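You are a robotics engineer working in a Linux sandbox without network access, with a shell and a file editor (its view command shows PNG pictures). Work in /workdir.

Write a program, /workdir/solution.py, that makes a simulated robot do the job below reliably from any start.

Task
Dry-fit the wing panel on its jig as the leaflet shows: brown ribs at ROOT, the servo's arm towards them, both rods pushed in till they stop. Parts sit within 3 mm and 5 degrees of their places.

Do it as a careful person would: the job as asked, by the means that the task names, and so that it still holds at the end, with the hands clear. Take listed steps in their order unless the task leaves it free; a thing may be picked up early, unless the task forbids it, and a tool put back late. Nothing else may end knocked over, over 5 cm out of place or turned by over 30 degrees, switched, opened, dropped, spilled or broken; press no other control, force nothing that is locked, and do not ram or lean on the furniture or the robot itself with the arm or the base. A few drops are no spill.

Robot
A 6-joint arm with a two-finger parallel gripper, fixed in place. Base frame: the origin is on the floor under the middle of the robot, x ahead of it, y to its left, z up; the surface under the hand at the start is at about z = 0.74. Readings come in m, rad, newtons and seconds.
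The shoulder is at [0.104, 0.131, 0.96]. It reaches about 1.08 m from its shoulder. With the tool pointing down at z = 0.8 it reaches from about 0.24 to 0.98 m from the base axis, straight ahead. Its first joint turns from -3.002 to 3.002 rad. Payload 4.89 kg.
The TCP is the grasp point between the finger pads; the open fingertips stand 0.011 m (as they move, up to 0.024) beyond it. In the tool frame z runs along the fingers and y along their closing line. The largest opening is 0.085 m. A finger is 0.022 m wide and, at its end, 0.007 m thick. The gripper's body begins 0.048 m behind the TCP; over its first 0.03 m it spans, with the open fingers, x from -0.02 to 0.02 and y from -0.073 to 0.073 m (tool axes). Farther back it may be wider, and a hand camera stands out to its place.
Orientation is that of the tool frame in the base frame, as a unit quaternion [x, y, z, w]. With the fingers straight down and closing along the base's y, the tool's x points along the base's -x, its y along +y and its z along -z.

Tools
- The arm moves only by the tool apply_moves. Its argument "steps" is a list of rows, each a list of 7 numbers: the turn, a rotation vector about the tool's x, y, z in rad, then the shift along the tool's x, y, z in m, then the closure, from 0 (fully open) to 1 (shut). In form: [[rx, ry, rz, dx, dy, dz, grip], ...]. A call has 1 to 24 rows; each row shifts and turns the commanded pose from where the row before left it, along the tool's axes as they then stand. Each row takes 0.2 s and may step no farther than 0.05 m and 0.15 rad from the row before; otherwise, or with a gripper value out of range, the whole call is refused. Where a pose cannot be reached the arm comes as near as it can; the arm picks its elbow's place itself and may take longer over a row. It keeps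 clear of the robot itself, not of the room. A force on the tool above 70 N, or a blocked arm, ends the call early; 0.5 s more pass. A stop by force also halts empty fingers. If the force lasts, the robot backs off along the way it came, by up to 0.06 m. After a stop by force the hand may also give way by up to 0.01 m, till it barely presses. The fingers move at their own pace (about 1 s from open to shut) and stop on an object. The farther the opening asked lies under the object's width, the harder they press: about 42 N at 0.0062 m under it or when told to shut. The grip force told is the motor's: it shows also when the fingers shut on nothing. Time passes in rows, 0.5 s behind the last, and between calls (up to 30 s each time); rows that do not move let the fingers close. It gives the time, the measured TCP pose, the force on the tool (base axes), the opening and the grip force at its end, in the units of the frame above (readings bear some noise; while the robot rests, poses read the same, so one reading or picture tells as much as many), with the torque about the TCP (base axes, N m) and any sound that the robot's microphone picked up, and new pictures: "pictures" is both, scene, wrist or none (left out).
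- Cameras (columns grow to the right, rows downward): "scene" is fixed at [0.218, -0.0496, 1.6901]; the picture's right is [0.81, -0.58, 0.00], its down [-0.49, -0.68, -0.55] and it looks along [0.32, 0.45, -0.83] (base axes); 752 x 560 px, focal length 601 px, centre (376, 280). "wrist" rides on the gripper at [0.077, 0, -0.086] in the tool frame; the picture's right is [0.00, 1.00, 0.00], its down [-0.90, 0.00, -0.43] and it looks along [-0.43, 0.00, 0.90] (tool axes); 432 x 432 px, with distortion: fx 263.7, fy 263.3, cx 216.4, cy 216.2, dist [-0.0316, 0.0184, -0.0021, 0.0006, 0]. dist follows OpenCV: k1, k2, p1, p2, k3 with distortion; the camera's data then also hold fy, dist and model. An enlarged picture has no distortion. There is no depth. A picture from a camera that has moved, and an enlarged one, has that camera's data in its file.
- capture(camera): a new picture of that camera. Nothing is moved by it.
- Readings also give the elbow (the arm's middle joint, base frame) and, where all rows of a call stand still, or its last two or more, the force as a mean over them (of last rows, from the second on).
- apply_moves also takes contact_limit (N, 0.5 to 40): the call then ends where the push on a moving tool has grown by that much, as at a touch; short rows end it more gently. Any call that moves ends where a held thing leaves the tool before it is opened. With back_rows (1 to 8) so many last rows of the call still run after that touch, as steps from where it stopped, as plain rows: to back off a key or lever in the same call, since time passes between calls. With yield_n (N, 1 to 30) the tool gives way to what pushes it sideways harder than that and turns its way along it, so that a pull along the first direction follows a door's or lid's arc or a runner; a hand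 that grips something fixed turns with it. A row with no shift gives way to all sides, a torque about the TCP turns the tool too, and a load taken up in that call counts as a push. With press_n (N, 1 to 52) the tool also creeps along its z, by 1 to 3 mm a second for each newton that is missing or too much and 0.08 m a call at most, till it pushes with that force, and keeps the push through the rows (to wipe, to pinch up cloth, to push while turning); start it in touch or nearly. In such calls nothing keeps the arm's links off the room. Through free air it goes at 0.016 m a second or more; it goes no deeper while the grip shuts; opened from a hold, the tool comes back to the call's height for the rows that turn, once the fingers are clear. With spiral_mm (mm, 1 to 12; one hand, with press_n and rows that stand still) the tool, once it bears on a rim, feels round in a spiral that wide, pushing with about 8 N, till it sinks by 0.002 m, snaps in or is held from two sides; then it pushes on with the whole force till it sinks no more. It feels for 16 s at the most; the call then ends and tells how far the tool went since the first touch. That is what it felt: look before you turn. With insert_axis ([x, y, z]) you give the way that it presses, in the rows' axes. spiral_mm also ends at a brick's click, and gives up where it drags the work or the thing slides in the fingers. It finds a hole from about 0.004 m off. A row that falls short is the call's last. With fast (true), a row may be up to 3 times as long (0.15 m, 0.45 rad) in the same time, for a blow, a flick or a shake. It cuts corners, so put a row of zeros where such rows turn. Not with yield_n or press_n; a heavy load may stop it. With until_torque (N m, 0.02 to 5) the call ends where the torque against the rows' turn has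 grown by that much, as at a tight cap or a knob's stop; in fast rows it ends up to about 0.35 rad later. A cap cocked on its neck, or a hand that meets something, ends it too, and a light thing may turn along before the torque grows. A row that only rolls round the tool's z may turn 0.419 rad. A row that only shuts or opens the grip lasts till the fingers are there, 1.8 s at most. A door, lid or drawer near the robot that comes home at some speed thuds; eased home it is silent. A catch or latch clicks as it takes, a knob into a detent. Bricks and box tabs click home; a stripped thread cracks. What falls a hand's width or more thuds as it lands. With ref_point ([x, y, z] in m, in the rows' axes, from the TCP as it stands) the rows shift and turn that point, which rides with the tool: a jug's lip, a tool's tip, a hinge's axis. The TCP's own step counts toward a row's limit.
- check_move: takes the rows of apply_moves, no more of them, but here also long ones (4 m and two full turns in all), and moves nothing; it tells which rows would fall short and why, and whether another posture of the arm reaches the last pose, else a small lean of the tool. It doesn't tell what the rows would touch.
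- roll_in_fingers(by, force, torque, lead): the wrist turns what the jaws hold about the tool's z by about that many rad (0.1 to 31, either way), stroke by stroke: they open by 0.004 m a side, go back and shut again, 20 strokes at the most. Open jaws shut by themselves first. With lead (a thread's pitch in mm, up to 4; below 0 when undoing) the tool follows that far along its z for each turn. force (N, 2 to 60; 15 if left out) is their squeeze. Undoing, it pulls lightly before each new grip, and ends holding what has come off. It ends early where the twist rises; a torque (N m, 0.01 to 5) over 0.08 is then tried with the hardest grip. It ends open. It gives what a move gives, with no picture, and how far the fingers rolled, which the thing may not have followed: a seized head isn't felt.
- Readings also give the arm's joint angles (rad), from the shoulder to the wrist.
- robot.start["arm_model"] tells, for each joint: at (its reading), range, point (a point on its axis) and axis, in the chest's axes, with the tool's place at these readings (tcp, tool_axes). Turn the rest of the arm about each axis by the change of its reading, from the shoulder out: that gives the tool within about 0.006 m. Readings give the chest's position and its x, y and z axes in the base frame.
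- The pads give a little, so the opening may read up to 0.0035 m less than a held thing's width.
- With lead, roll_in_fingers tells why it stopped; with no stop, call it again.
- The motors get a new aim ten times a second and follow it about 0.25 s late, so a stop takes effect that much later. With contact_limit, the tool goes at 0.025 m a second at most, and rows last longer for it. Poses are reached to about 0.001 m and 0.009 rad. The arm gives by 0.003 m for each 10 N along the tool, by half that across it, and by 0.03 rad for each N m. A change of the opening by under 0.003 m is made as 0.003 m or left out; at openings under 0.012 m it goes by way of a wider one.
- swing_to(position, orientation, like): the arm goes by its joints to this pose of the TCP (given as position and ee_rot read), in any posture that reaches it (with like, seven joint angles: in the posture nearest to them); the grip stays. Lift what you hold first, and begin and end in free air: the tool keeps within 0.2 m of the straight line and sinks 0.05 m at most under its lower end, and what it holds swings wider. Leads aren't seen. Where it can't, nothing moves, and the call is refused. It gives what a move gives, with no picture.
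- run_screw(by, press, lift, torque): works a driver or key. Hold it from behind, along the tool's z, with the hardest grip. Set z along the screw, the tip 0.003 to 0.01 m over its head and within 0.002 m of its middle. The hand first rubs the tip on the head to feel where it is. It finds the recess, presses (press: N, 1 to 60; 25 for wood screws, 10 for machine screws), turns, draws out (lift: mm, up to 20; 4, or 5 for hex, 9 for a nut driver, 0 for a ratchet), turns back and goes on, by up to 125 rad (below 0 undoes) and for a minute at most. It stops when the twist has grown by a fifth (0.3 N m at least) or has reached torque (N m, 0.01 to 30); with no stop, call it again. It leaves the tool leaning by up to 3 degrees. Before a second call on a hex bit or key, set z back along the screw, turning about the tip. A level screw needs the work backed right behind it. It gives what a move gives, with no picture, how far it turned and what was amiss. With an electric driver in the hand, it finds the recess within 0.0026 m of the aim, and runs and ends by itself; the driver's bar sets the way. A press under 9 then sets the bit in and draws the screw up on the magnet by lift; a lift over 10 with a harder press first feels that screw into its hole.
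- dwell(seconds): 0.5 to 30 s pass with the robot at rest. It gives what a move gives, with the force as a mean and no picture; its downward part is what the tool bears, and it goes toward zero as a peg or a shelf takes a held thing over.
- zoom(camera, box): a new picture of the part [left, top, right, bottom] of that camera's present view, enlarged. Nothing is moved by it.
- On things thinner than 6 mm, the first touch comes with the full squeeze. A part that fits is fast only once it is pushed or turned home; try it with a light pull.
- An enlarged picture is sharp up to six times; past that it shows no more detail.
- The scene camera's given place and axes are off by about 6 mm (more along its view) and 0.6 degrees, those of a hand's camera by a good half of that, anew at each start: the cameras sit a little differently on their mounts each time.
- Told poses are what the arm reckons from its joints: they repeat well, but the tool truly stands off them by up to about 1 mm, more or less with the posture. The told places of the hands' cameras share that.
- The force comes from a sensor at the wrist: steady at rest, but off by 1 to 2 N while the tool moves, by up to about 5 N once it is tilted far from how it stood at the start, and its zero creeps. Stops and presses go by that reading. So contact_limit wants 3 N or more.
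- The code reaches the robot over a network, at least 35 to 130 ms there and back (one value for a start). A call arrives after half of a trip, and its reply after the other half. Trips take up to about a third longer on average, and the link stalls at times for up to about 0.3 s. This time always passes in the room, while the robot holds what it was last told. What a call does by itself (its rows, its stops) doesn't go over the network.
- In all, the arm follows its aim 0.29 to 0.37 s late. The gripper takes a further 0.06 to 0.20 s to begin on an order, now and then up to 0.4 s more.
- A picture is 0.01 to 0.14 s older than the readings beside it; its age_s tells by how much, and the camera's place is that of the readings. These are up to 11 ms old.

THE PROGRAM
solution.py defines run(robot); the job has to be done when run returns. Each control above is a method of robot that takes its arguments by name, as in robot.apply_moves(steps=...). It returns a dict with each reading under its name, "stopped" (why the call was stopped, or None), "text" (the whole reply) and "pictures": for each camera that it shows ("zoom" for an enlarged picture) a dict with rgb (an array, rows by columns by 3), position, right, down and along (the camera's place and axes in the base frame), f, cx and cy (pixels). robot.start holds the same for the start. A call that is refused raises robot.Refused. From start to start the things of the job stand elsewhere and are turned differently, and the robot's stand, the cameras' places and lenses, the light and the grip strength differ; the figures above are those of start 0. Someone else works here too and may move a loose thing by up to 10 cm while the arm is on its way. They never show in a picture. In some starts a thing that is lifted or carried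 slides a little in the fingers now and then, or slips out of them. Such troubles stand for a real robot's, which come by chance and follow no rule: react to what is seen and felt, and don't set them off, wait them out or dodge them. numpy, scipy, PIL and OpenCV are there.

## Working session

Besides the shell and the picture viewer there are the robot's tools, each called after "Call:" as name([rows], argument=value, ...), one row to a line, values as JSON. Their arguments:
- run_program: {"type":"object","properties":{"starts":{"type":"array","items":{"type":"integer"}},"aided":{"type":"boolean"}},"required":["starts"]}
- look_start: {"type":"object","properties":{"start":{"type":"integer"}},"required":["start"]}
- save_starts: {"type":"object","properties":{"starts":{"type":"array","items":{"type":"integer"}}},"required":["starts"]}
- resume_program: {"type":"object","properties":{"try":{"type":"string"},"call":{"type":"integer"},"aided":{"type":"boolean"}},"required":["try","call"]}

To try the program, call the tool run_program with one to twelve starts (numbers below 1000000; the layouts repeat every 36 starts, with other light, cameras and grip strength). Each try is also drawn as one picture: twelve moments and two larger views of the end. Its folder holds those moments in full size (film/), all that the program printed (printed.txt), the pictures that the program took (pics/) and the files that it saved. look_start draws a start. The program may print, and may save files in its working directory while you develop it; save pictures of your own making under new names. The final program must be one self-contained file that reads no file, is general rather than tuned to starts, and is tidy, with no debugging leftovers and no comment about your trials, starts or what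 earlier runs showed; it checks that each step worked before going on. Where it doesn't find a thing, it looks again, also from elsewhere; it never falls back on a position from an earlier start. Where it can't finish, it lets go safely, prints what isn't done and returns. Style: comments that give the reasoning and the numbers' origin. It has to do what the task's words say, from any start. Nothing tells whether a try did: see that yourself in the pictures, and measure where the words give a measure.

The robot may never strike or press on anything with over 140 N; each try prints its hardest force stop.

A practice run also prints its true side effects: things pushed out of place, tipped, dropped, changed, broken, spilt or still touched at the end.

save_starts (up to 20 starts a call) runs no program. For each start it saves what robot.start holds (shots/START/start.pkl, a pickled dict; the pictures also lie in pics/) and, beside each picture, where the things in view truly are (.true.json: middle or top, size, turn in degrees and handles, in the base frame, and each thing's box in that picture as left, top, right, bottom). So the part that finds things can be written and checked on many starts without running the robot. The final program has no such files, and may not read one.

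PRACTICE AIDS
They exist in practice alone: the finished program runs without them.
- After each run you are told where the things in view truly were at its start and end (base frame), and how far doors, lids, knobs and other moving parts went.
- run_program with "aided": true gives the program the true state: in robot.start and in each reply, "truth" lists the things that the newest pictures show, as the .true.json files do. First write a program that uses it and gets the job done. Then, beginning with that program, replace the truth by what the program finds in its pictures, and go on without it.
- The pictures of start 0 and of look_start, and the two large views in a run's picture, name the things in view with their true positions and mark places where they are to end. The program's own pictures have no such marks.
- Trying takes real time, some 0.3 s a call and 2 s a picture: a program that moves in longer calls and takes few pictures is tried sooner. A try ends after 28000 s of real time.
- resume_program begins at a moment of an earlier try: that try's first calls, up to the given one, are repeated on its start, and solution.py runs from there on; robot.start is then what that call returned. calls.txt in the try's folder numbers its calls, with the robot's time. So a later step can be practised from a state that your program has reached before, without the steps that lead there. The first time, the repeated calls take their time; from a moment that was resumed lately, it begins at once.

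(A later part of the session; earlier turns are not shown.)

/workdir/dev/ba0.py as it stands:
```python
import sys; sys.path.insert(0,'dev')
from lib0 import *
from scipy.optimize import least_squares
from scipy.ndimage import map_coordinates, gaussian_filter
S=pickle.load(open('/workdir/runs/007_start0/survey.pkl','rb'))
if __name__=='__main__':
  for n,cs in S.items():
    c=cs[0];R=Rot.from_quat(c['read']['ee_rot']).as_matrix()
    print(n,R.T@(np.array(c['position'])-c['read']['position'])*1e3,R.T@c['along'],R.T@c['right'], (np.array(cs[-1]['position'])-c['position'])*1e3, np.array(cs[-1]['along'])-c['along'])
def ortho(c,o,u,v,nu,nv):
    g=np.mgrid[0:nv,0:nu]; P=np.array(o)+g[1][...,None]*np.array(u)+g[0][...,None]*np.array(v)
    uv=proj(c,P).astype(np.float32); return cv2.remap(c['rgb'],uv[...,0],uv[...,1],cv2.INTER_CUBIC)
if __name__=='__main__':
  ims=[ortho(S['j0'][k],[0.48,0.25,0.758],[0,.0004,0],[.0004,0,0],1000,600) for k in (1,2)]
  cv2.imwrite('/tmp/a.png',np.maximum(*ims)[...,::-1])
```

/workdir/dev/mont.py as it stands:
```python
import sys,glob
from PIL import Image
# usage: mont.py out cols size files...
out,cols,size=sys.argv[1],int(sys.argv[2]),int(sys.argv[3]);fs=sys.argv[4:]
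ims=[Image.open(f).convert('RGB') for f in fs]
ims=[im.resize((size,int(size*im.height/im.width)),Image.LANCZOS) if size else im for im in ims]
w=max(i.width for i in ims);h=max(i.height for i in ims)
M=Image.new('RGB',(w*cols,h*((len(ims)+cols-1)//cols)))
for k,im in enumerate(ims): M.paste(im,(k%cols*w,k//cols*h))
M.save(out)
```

View /workdir/start0/pics/000_scene.png

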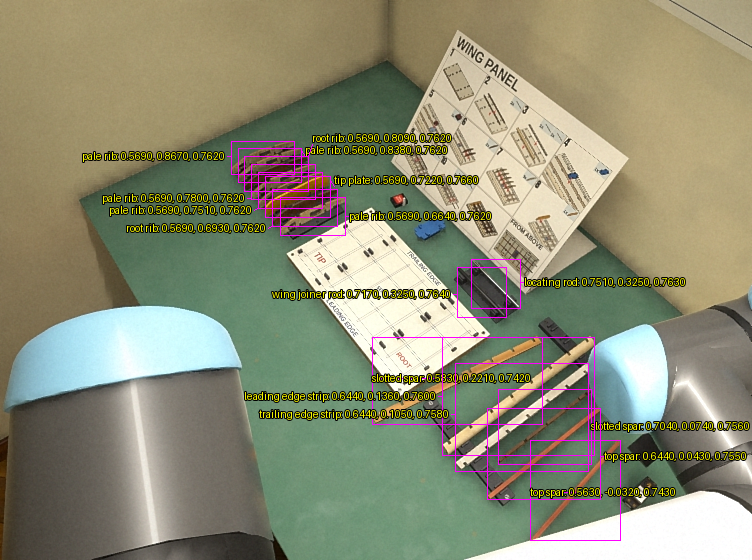

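```bash
cd /workdir && ls shots/0 shots/0/pics runs runs/010_start0 runs/010_start0/pics | head -90; python3 dev/mont.py /tmp/m1.png 4 470 $(for i in 1 2 3 4 5 6 7 8 9 10 11 12; do ls shots/$i/pics/*scene.png; done); python3 -c "
import json,glob
d=json.load(open(glob.glob('shots/0/pics/*scene*.true.json')[0]))
print(json.dumps(d)[:3500])"
```

```text
runs:
002_start1
003_start0
004_start0
005_start0
006_start0
007_start0
008_start0
009_start0
010_start0
010_start1
010_start17
010_start8

runs/010_start0:
calls.txt
film
film.png
log.txt
pics
printed.txt
solution.py

runs/010_start0/pics:
000_scene.json
000_scene.png
000_wrist.json
000_wrist.png
003_zoom.json
003_zoom.png
004_zoom.json
004_zoom.png
007_zoom.json
007_zoom.png
008_zoom.json
008_zoom.png
010_zoom.json
010_zoom.png
011_zoom.json
011_zoom.png
013_zoom.json
013_zoom.png
014_zoom.json
014_zoom.png
017_zoom.json
017_zoom.png
018_zoom.json
018_zoom.png
020_zoom.json
020_zoom.png
021_zoom.json
021_zoom.png
023_zoom.json
023_zoom.png
024_zoom.json
024_zoom.png
027_zoom.json
027_zoom.png
028_zoom.json
028_zoom.png
038_wrist.json
038_wrist.png
040_wrist.json
040_wrist.png
043_wrist.json
043_wrist.png
045_wrist.json
045_wrist.png
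049_wrist.json
049_wrist.png
052_wrist.json
052_wrist.png
054_wrist.json
054_wrist.png
056_wrist.json
056_wrist.png
061_wrist.json
061_wrist.png
063_wrist.json
063_wrist.png
065_wrist.json
065_wrist.png
068_wrist.json
068_wrist.png
072_wrist.json
072_wrist.png
075_wrist.json
075_wrist.png
077_wrist.json
077_wrist.png
{"time_s": 0.0, "things": [{"name": "tip plate", "centre": [0.569, 0.722, 0.766], "size": [0.004, 0.151, 0.036], "yaw": -90.0, "tilt": 0, "foot_top_z": [0.748, 0.784], "box": [265, 176, 330, 217]}, {"name": "pale rib", "centre": [0.569, 0.867, 0.762], "size": [0.004, 0.151, 0.028], "yaw": -90.0, "tilt": 0, "foot_top_z": [0.748, 0.776], "box": [231, 141, 294, 174]}, {"name": "pale rib", "centre": [0.569, 0.838, 0.762], "size": [0.004, 0.151, 0.028], "yaw": -90.0, "tilt": 0, "foot_top_z": [0.748, 0.776], "box": [238, 148, 301, 182]}, {"name": "pale rib", "centre": [0.569, 0.78, 0.762], "size": [0.004, 0.151, 0.028], "yaw": -90.0, "tilt": 0, "foot_top_z": [0.748, 0.776], "box": [251, 164, 315, 199]}, {"name": "pale rib", "centre": [0.569, 0.751, 0.762], "size": [0.004, 0.151, 0.028], "yaw": -90.0, "tilt": 0, "foot_top_z": [0.748, 0.776], "box": [258, 172, 322, 208]}, {"name": "pale rib", "centre": [0.569, 0.664, 0.762], "size": [0.004, 0.151, 0.028], "yaw": -90.0, "tilt": 0, "foot_top_z": [0.748, 0.776], "box": [280, 197, 345, 235]}, {"name": "root rib", "centre": [0.569, 0.809, 0.762], "size": [0.004, 0.151, 0.028], "yaw": -90.0, "tilt": 0, "foot_top_z": [0.748, 0.776], "box": [244, 156, 308, 191]}, {"name": "root rib", "centre": [0.569, 0.693, 0.762], "size": [0.004, 0.151, 0.028], "yaw": -90.0, "tilt": 0, "foot_top_z": [0.748, 0.776], "box": [272, 189, 337, 226]}, {"name": "slotted spar", "centre": [0.583, 0.221, 0.742], "size": [0.328, 0.004, 0.014], "yaw":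 -9.0, "tilt": 90, "foot_top_z": [0.74, 0.744], "box": [372, 337, 542, 424]}, {"name": "slotted spar", "centre": [0.704, 0.074, 0.756], "size": [0.328, 0.004, 0.014], "yaw": -1.0, "tilt": 3, "foot_top_z": [0.74, 0.772], "box": [498, 389, 591, 464]}, {"name": "leading edge strip", "centre": [0.644, 0.136, 0.76], "size": [0.328, 0.014, 0.016], "yaw": 0.0, "tilt": 0, "foot_top_z": [0.752, 0.768], "box": [442, 337, 594, 455]}, {"name": "trailing edge strip", "centre": [0.644, 0.105, 0.758], "size": [0.328, 0.013, 0.012], "yaw": 0.0, "tilt": 0, "foot_top_z": [0.752, 0.763], "box": [455, 363, 588, 471]}, {"name": "top spar", "centre": [0.563, -0.032, 0.743], "size": [0.312, 0.006, 0.006], "yaw": -173.0, "tilt": 0, "foot_top_z": [0.74, 0.746], "box": [530, 440, 620, 540]}, {"name": "top spar", "centre": [0.644, 0.043, 0.755], "size": [0.312, 0.006, 0.006], "yaw": 0.0, "tilt": 0, "foot_top_z": [0.752, 0.758], "box": [487, 408, 600, 499]}, {"name": "wing joiner rod", "centre": [0.717, 0.325, 0.764], "size": [0.13, 0.008, 0.008], "yaw": -90.0, "tilt": 7, "foot_top_z": [0.76, 0.768], "box": [457, 267, 506, 317]}, {"name": "locating rod", "centre": [0.751, 0.325, 0.763], "size": [0.13, 0.006, 0.006], "yaw": -90.0, "tilt": 7, "foot_top_z": [0.76, 0.766], "box": [471, 259, 520, 308]}]}
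```

View /tmp/m1.png

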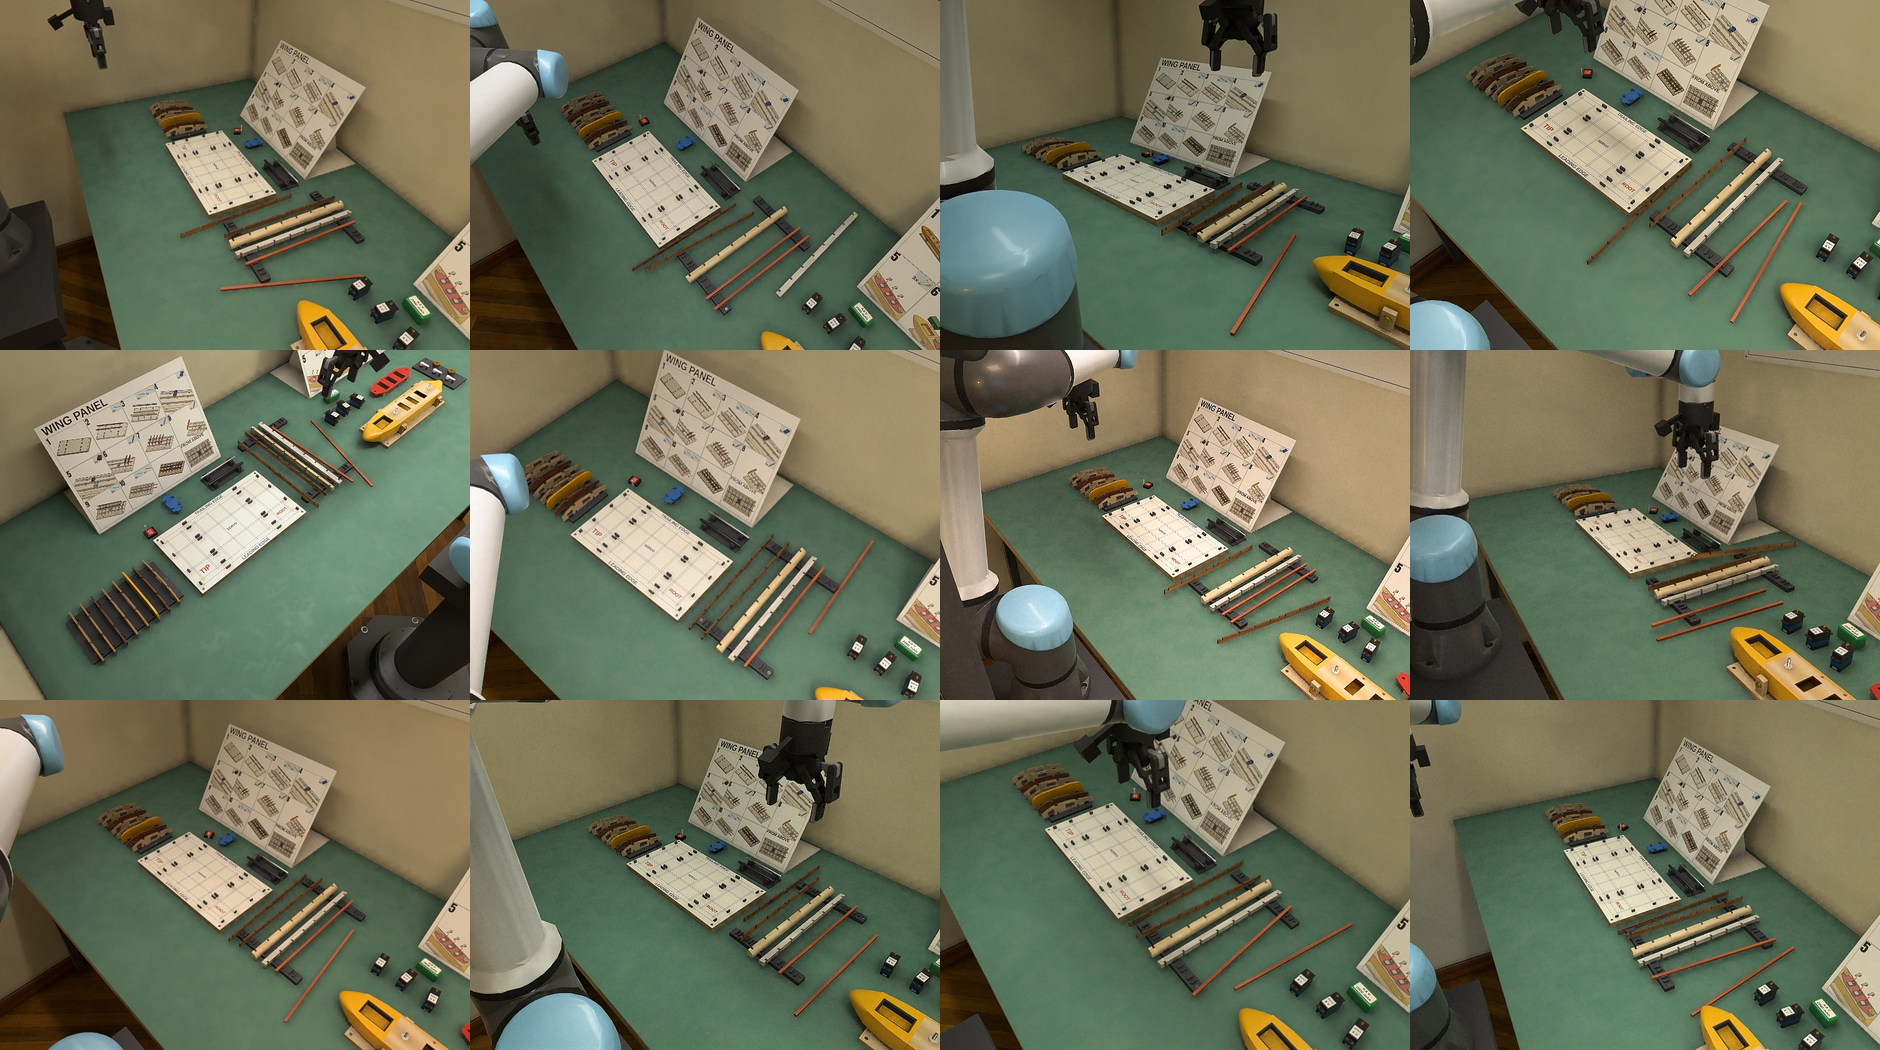

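```bash
cd /workdir && ls runs/006_start0/pics/*.png | wc -l; ls runs/007_start0/pics/*.png | wc -l; python3 dev/mont.py /tmp/m1.png 4 0 $(ls runs/010_start17/pics/*zoom.png | tail -12); python3 -c "
import pickle
for r in ('006','007'):
    d=pickle.load(open(f'runs/{r}_start0/survey.pkl','rb')); print(type(d), list(d.keys()) if isinstance(d,dict) else len(d))
d=pickle.load(open('shots/0/start.pkl','rb'))
print({k:(v if k not in('pictures','arm_model','text') else '') for k,v in d.items()})
print({k:{a:b for a,b in v.items() if a!='rgb'} for k,v in d['pictures'].items()})
"
```

```text
29
42
<class 'dict'> ['jig', 'tray', 'rod', 'rack', 'ribs', 'ribside']
<class 'dict'> ['j0', 'j1', 'j2', 'j3', 'j4', 'j5', 'j6', 'tray0', 'tray1', 'tray2', 'rod0', 'rod1', 'end0', 'end1', 'rib0', 'rib1']
{'stopped': None, 'text': '', 'time_s': 0.0, 'position': [0.6194, -0.0456, 1.0119], 'ee_rot': [-0.002, 1.0, 0.0, 0.001], 'force': [0.0, 0.0, 0.0], 'wrist_torque': [0.0, 0.0, 0.0], 'finger_gap': 0.0852, 'grip_force': 0.0, 'joint angles': [-0.323, 0.173, 0.0, 1.723, 1.895, 1.571, -0.326], 'elbow': [0.1319, -0.0169, 1.3791], 'chest position': [0.0001, -0.0, 0.96], 'chest axes': [[1.0, 0.0, 0.0], [0.0, 1.0, 0.0], [0.0, 0.0, 1.0]], 'pictures': '', 'arm_model': ''}
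{'scene': {'position': array([ 0.218 , -0.0496,  1.6901]), 'right': array([ 0.8124, -0.5831,  0.    ]), 'down': array([-0.4863, -0.6776, -0.5517]), 'along': array([ 0.3217,  0.4482, -0.8341]), 'f': 600.8, 'cx': 376.0, 'cy': 280.0, 'age_s': 0.093}, 'wrist': {'position': array([ 0.5426, -0.0463,  1.0975]), 'right': array([-0.0043,  1.    , -0.0019]), 'down': array([0.902 , 0.0048, 0.4317]), 'along': array([ 4.317e-01,  2.000e-04, -9.020e-01]), 'f': 263.7, 'cx': 216.4, 'cy': 216.2, 'fy': 263.3, 'dist': array([-0.0316,  0.0184, -0.0021,  0.0006,  0.    ]), 'model': 'radial', 'age_s': 0.032}}
```

View /tmp/m1.png

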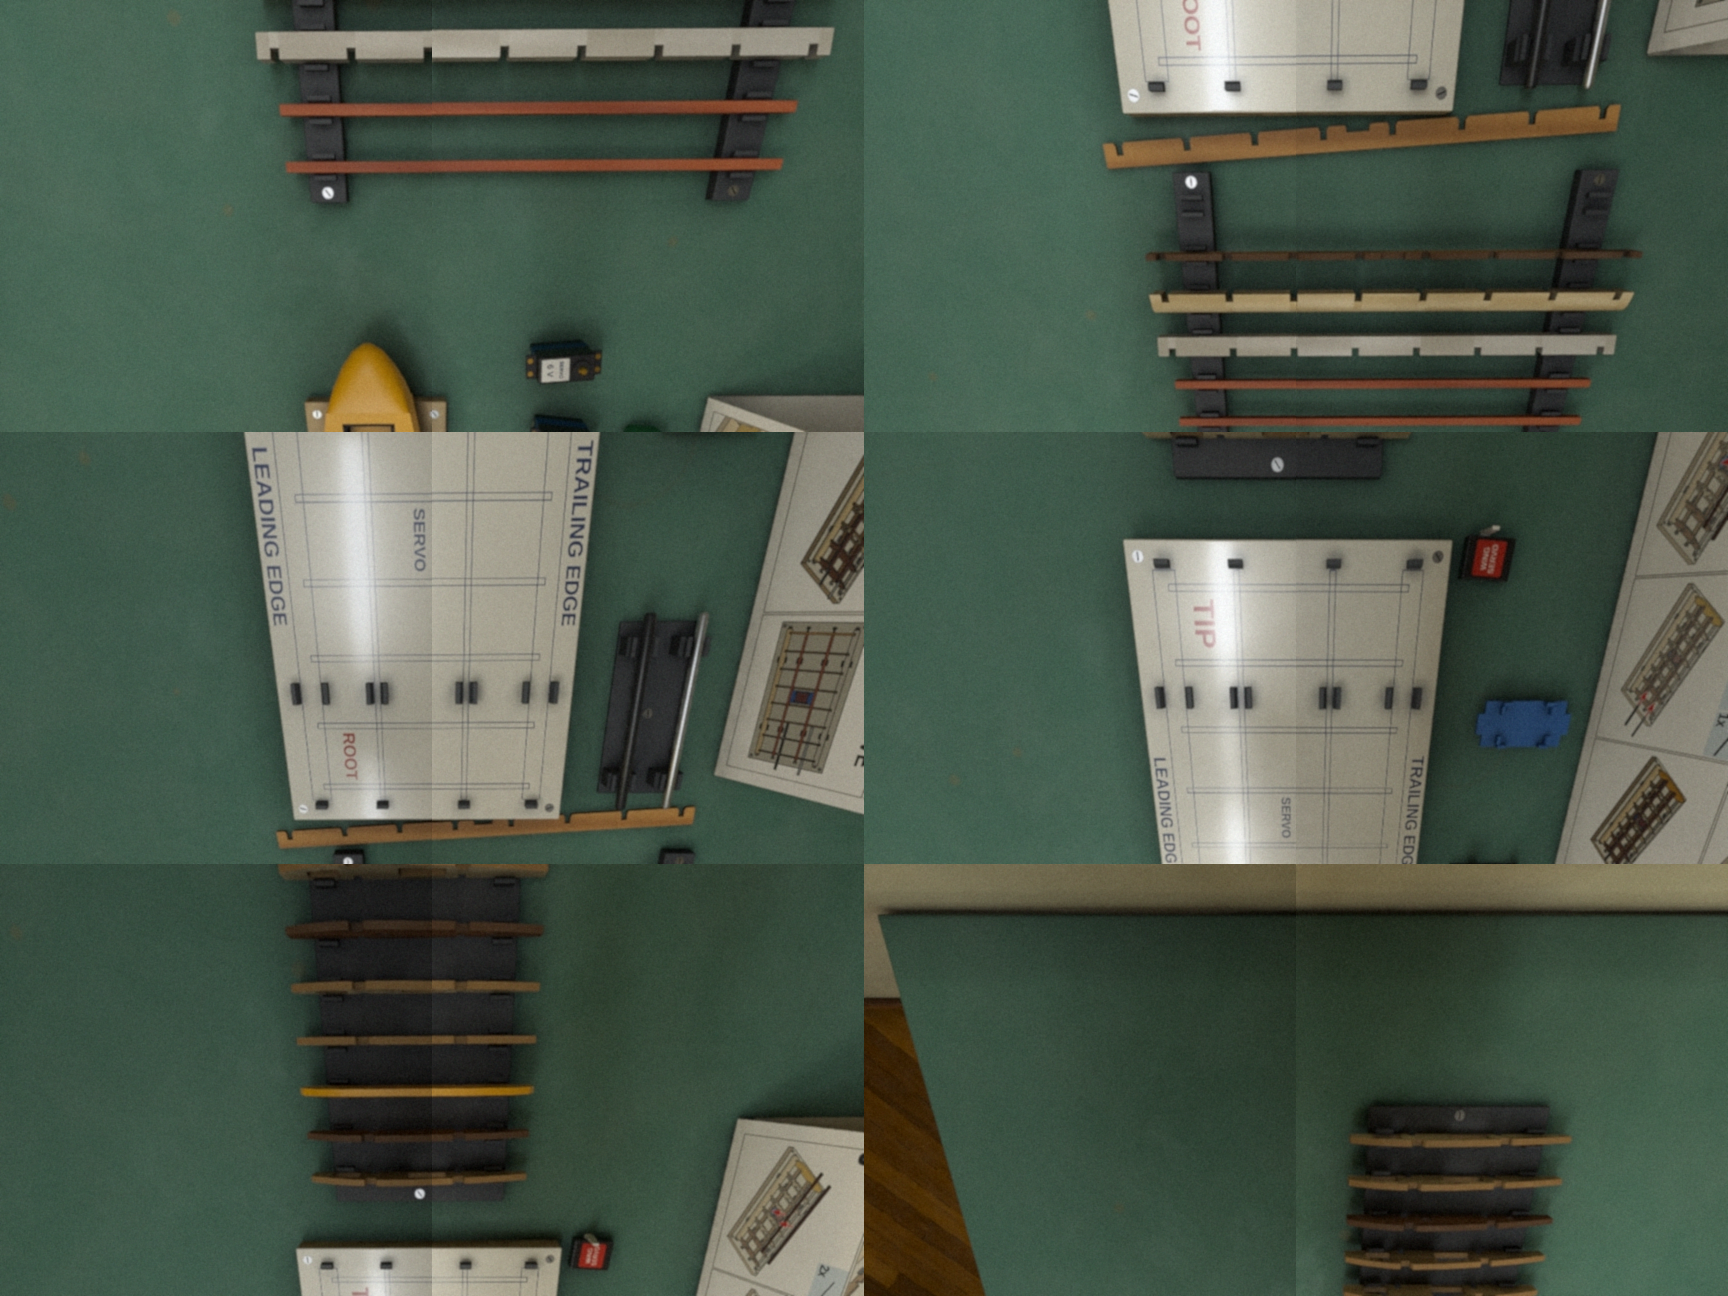

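```bash
cd /workdir && python3 - <<'E'
import json,glob
for s in range(18):
    d=json.load(open(glob.glob(f'shots/{s}/pics/*scene*.true.json')[0]))['things']
    print(s,len(d),sorted(set(t['name'] for t in d if 'rib' not in t['name'] and 'spar' not in t['name'] and 'strip' not in t['name'] and 'rod' not in t['name'])),[t['centre'] for t in d if t['name']=='tip plate'])
E
cat runs/010_start0/pics/003_zoom.json; cat dev/ba1.py | head -60; python3 dev/mont.py /tmp/m1.png 6 320 $(ls runs/007_start0/pics/*.png | tail -40 | head -36)
```

```text
0 16 ['tip plate'] [[0.569, 0.722, 0.766]]
1 16 ['tip plate'] [[0.619, 0.421, 0.766]]
2 16 ['tip plate'] [[0.569, 0.671, 0.766]]
3 16 ['tip plate'] [[0.569, 0.721, 0.766]]
4 16 ['tip plate'] [[0.569, 0.571, 0.766]]
5 16 ['tip plate'] [[0.569, 0.671, 0.766]]
6 16 ['tip plate'] [[0.569, 0.671, 0.766]]
7 16 ['tip plate'] [[0.569, 0.622, 0.766]]
8 16 ['tip plate'] [[0.569, 0.622, 0.766]]
9 16 ['tip plate'] [[0.569, 0.672, 0.766]]
10 16 ['tip plate'] [[0.569, 0.672, 0.766]]
11 16 ['tip plate'] [[0.569, 0.671, 0.766]]
12 16 ['tip plate'] [[0.569, 0.671, 0.766]]
13 16 ['tip plate'] [[0.569, 0.671, 0.766]]
14 16 ['tip plate'] [[0.619, 0.672, 0.766]]
15 16 ['tip plate'] [[0.569, 0.672, 0.766]]
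16 16 ['tip plate'] [[0.569, 0.571, 0.766]]
17 16 ['tip plate'] [[0.569, 0.622, 0.766]]
{"position": [0.5791, -0.4242, 1.1266], "right": [1.0, 0.0005, -0.0017], "down": [0.0012, -0.9042, 0.427], "along": [-0.0013, -0.427, -0.9042], "f": 519.8, "cx": 432.7, "cy": 430.9, "age_s": 0.023}from ba0 import *
def axes(c): 
    M=np.array([c['right'],c['down'],c['along']],float).T; U,_,V=np.linalg.svd(M); return U@V
def withpose(c,p,R):
    d=dict(c); d['position']=p; d['right'],d['down'],d['along']=R.T; return d
ST=np.arange(-3.5,4)*0.044
# lines along v (const u), along u (const v)
U0=np.array([-84,-70,-34,-30,26,30,71,84])*1e-3
V0=np.sort(np.r_[ST-.002,ST+.002])
def samples(U,V):
    P=[];T=[];I=[]
    for i,u in enumerate(U):
        for v in np.arange(-.16,.161,.004):
            if np.abs(V-v).min()<.003 or abs(abs(v)-.088)<.014: continue
            P.append([u,v,0]);T.append([0,1,0]);I.append(i)
    for j,v in enumerate(V):
        for u in np.arange(-.066,.068,.004):
            if np.abs(U-u).min()<.003: continue
            P.append([u,v,0]);T.append([1,0,0]);I.append(len(U)+j)
    return np.array(P,float),np.array(T,float),np.array(I)
def ridge(c,P,T,rng):
    g=np.log(c['rgb'][...,0].astype(np.float32)+8); g=gaussian_filter(g,0.6)
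    N=np.cross(T,[0,0,1.]); uv=proj(c,P); n=proj(c,P+N*1e-3)-uv; t=proj(c,P+T*1e-3)-uv; sc=np.linalg.norm(n,axis=1)
    s=np.arange(-rng,rng+.01,.05)
    def prof(off): 
        return np.mean([map_coordinates(g,(uv[:,None]+n[:,None]*(s+off)[None,:,None]+t[:,None]*k).transpose(2,0,1)[::-1],order=1,mode='nearest') for k in (-.8,-.4,0,.4,.8)],0)
    m=prof(0);l=prof(-.9);r=prof(.9); sco=np.minimum(l,r)-m
    k=(l+r-2*m).argmax(1); ar=np.arange(len(k))
    ok=(sco[ar,k]>0.05)&(k>0)&(k<len(s)-1)&(uv>4).all(1)&(uv<428).all(1)&(np.minimum(l,r)[ar,k]>np.log(90))
    return uv+n*s[k][:,None],ok
views=[(n,c) for n in S if n[0]=='j' for c in S[n][1:]]
P,T,I=samples(U0,V0); O=np.array([0.5724,0.4296,0.758])
# per-view coarse search
poses=[]
for n,c in views:
    g=np.log(c['rgb'][...,0].astype(np.float32)+8); d=np.clip(gaussian_filter(g,2.5)-gaussian_filter(g,1),0,.08)
    best=(-1,)
    for yaw in np.arange(-.016,.017,.004):
      for sc in (0.98,.99,1,1.01,1.02):
        Rz=Rot.from_rotvec([0,0,yaw]).as_matrix()
        for dx in np.arange(-8,8,.5)*1e-3:
            for dy in np.arange(-8,8,.5)*1e-3:
                pass
    im=ortho(dict(c,rgb=d),O+[-.11,-.19,0],[0,.0005,0],[.0005,0,0],760,440)
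    for yaw in np.arange(-.016,.017,.004):
      for sc in (0.98,.99,1,1.01,1.02):
        tm=np.zeros((400,720),np.float32); Q=P@Rot.from_rotvec([0,0,yaw]).as_matrix().T*sc
        tm[np.rint((Q[:,0]+.1)/.0005).astype(int),np.rint((Q[:,1]+.18)/.0005).astype(int)]=1
        r=cv2.matchTemplate(im,tm,cv2.TM_CCORR); i,j=np.unravel_index(r.argmax(),r.shape)
        if r.max()>best[0]: best=(r.max(),yaw,sc,(i-20)*.0005,(j-20)*.0005)
    _,yaw,sc,dx,dy=best
    Q=P@Rot.from_rotvec([0,0,yaw]).as_matrix().T*sc+O+[dx,dy,0]
    uv,ok=ridge(c,Q,T,1.5); poses.append([uv,ok])
def camof(c,x): return withpose(c,np.array(c['position'])+x[:3],Rot.from_rotvec(x[3:]).as_matrix()@axes(c))
X=np.zeros((len(views),6)); L=np.r_[U0,V0]
def res(z):
    X=z[:6*len(views)].reshape(-1,6); L=z[6*len(views):]; out=[[0.,0.]]; L=L.copy(); L[7]=-L[0]; L[[8,-1]]=V0[[0,-1]]
    for (n,c),x,(uv,ok) in zip(views,X,poses):
        q=onz(camof(c,x),uv[ok],O[2])-O
        out.append((np.where(I[ok]<8,q[:,0],q[:,1])-L[I[ok]])*1e3)
```

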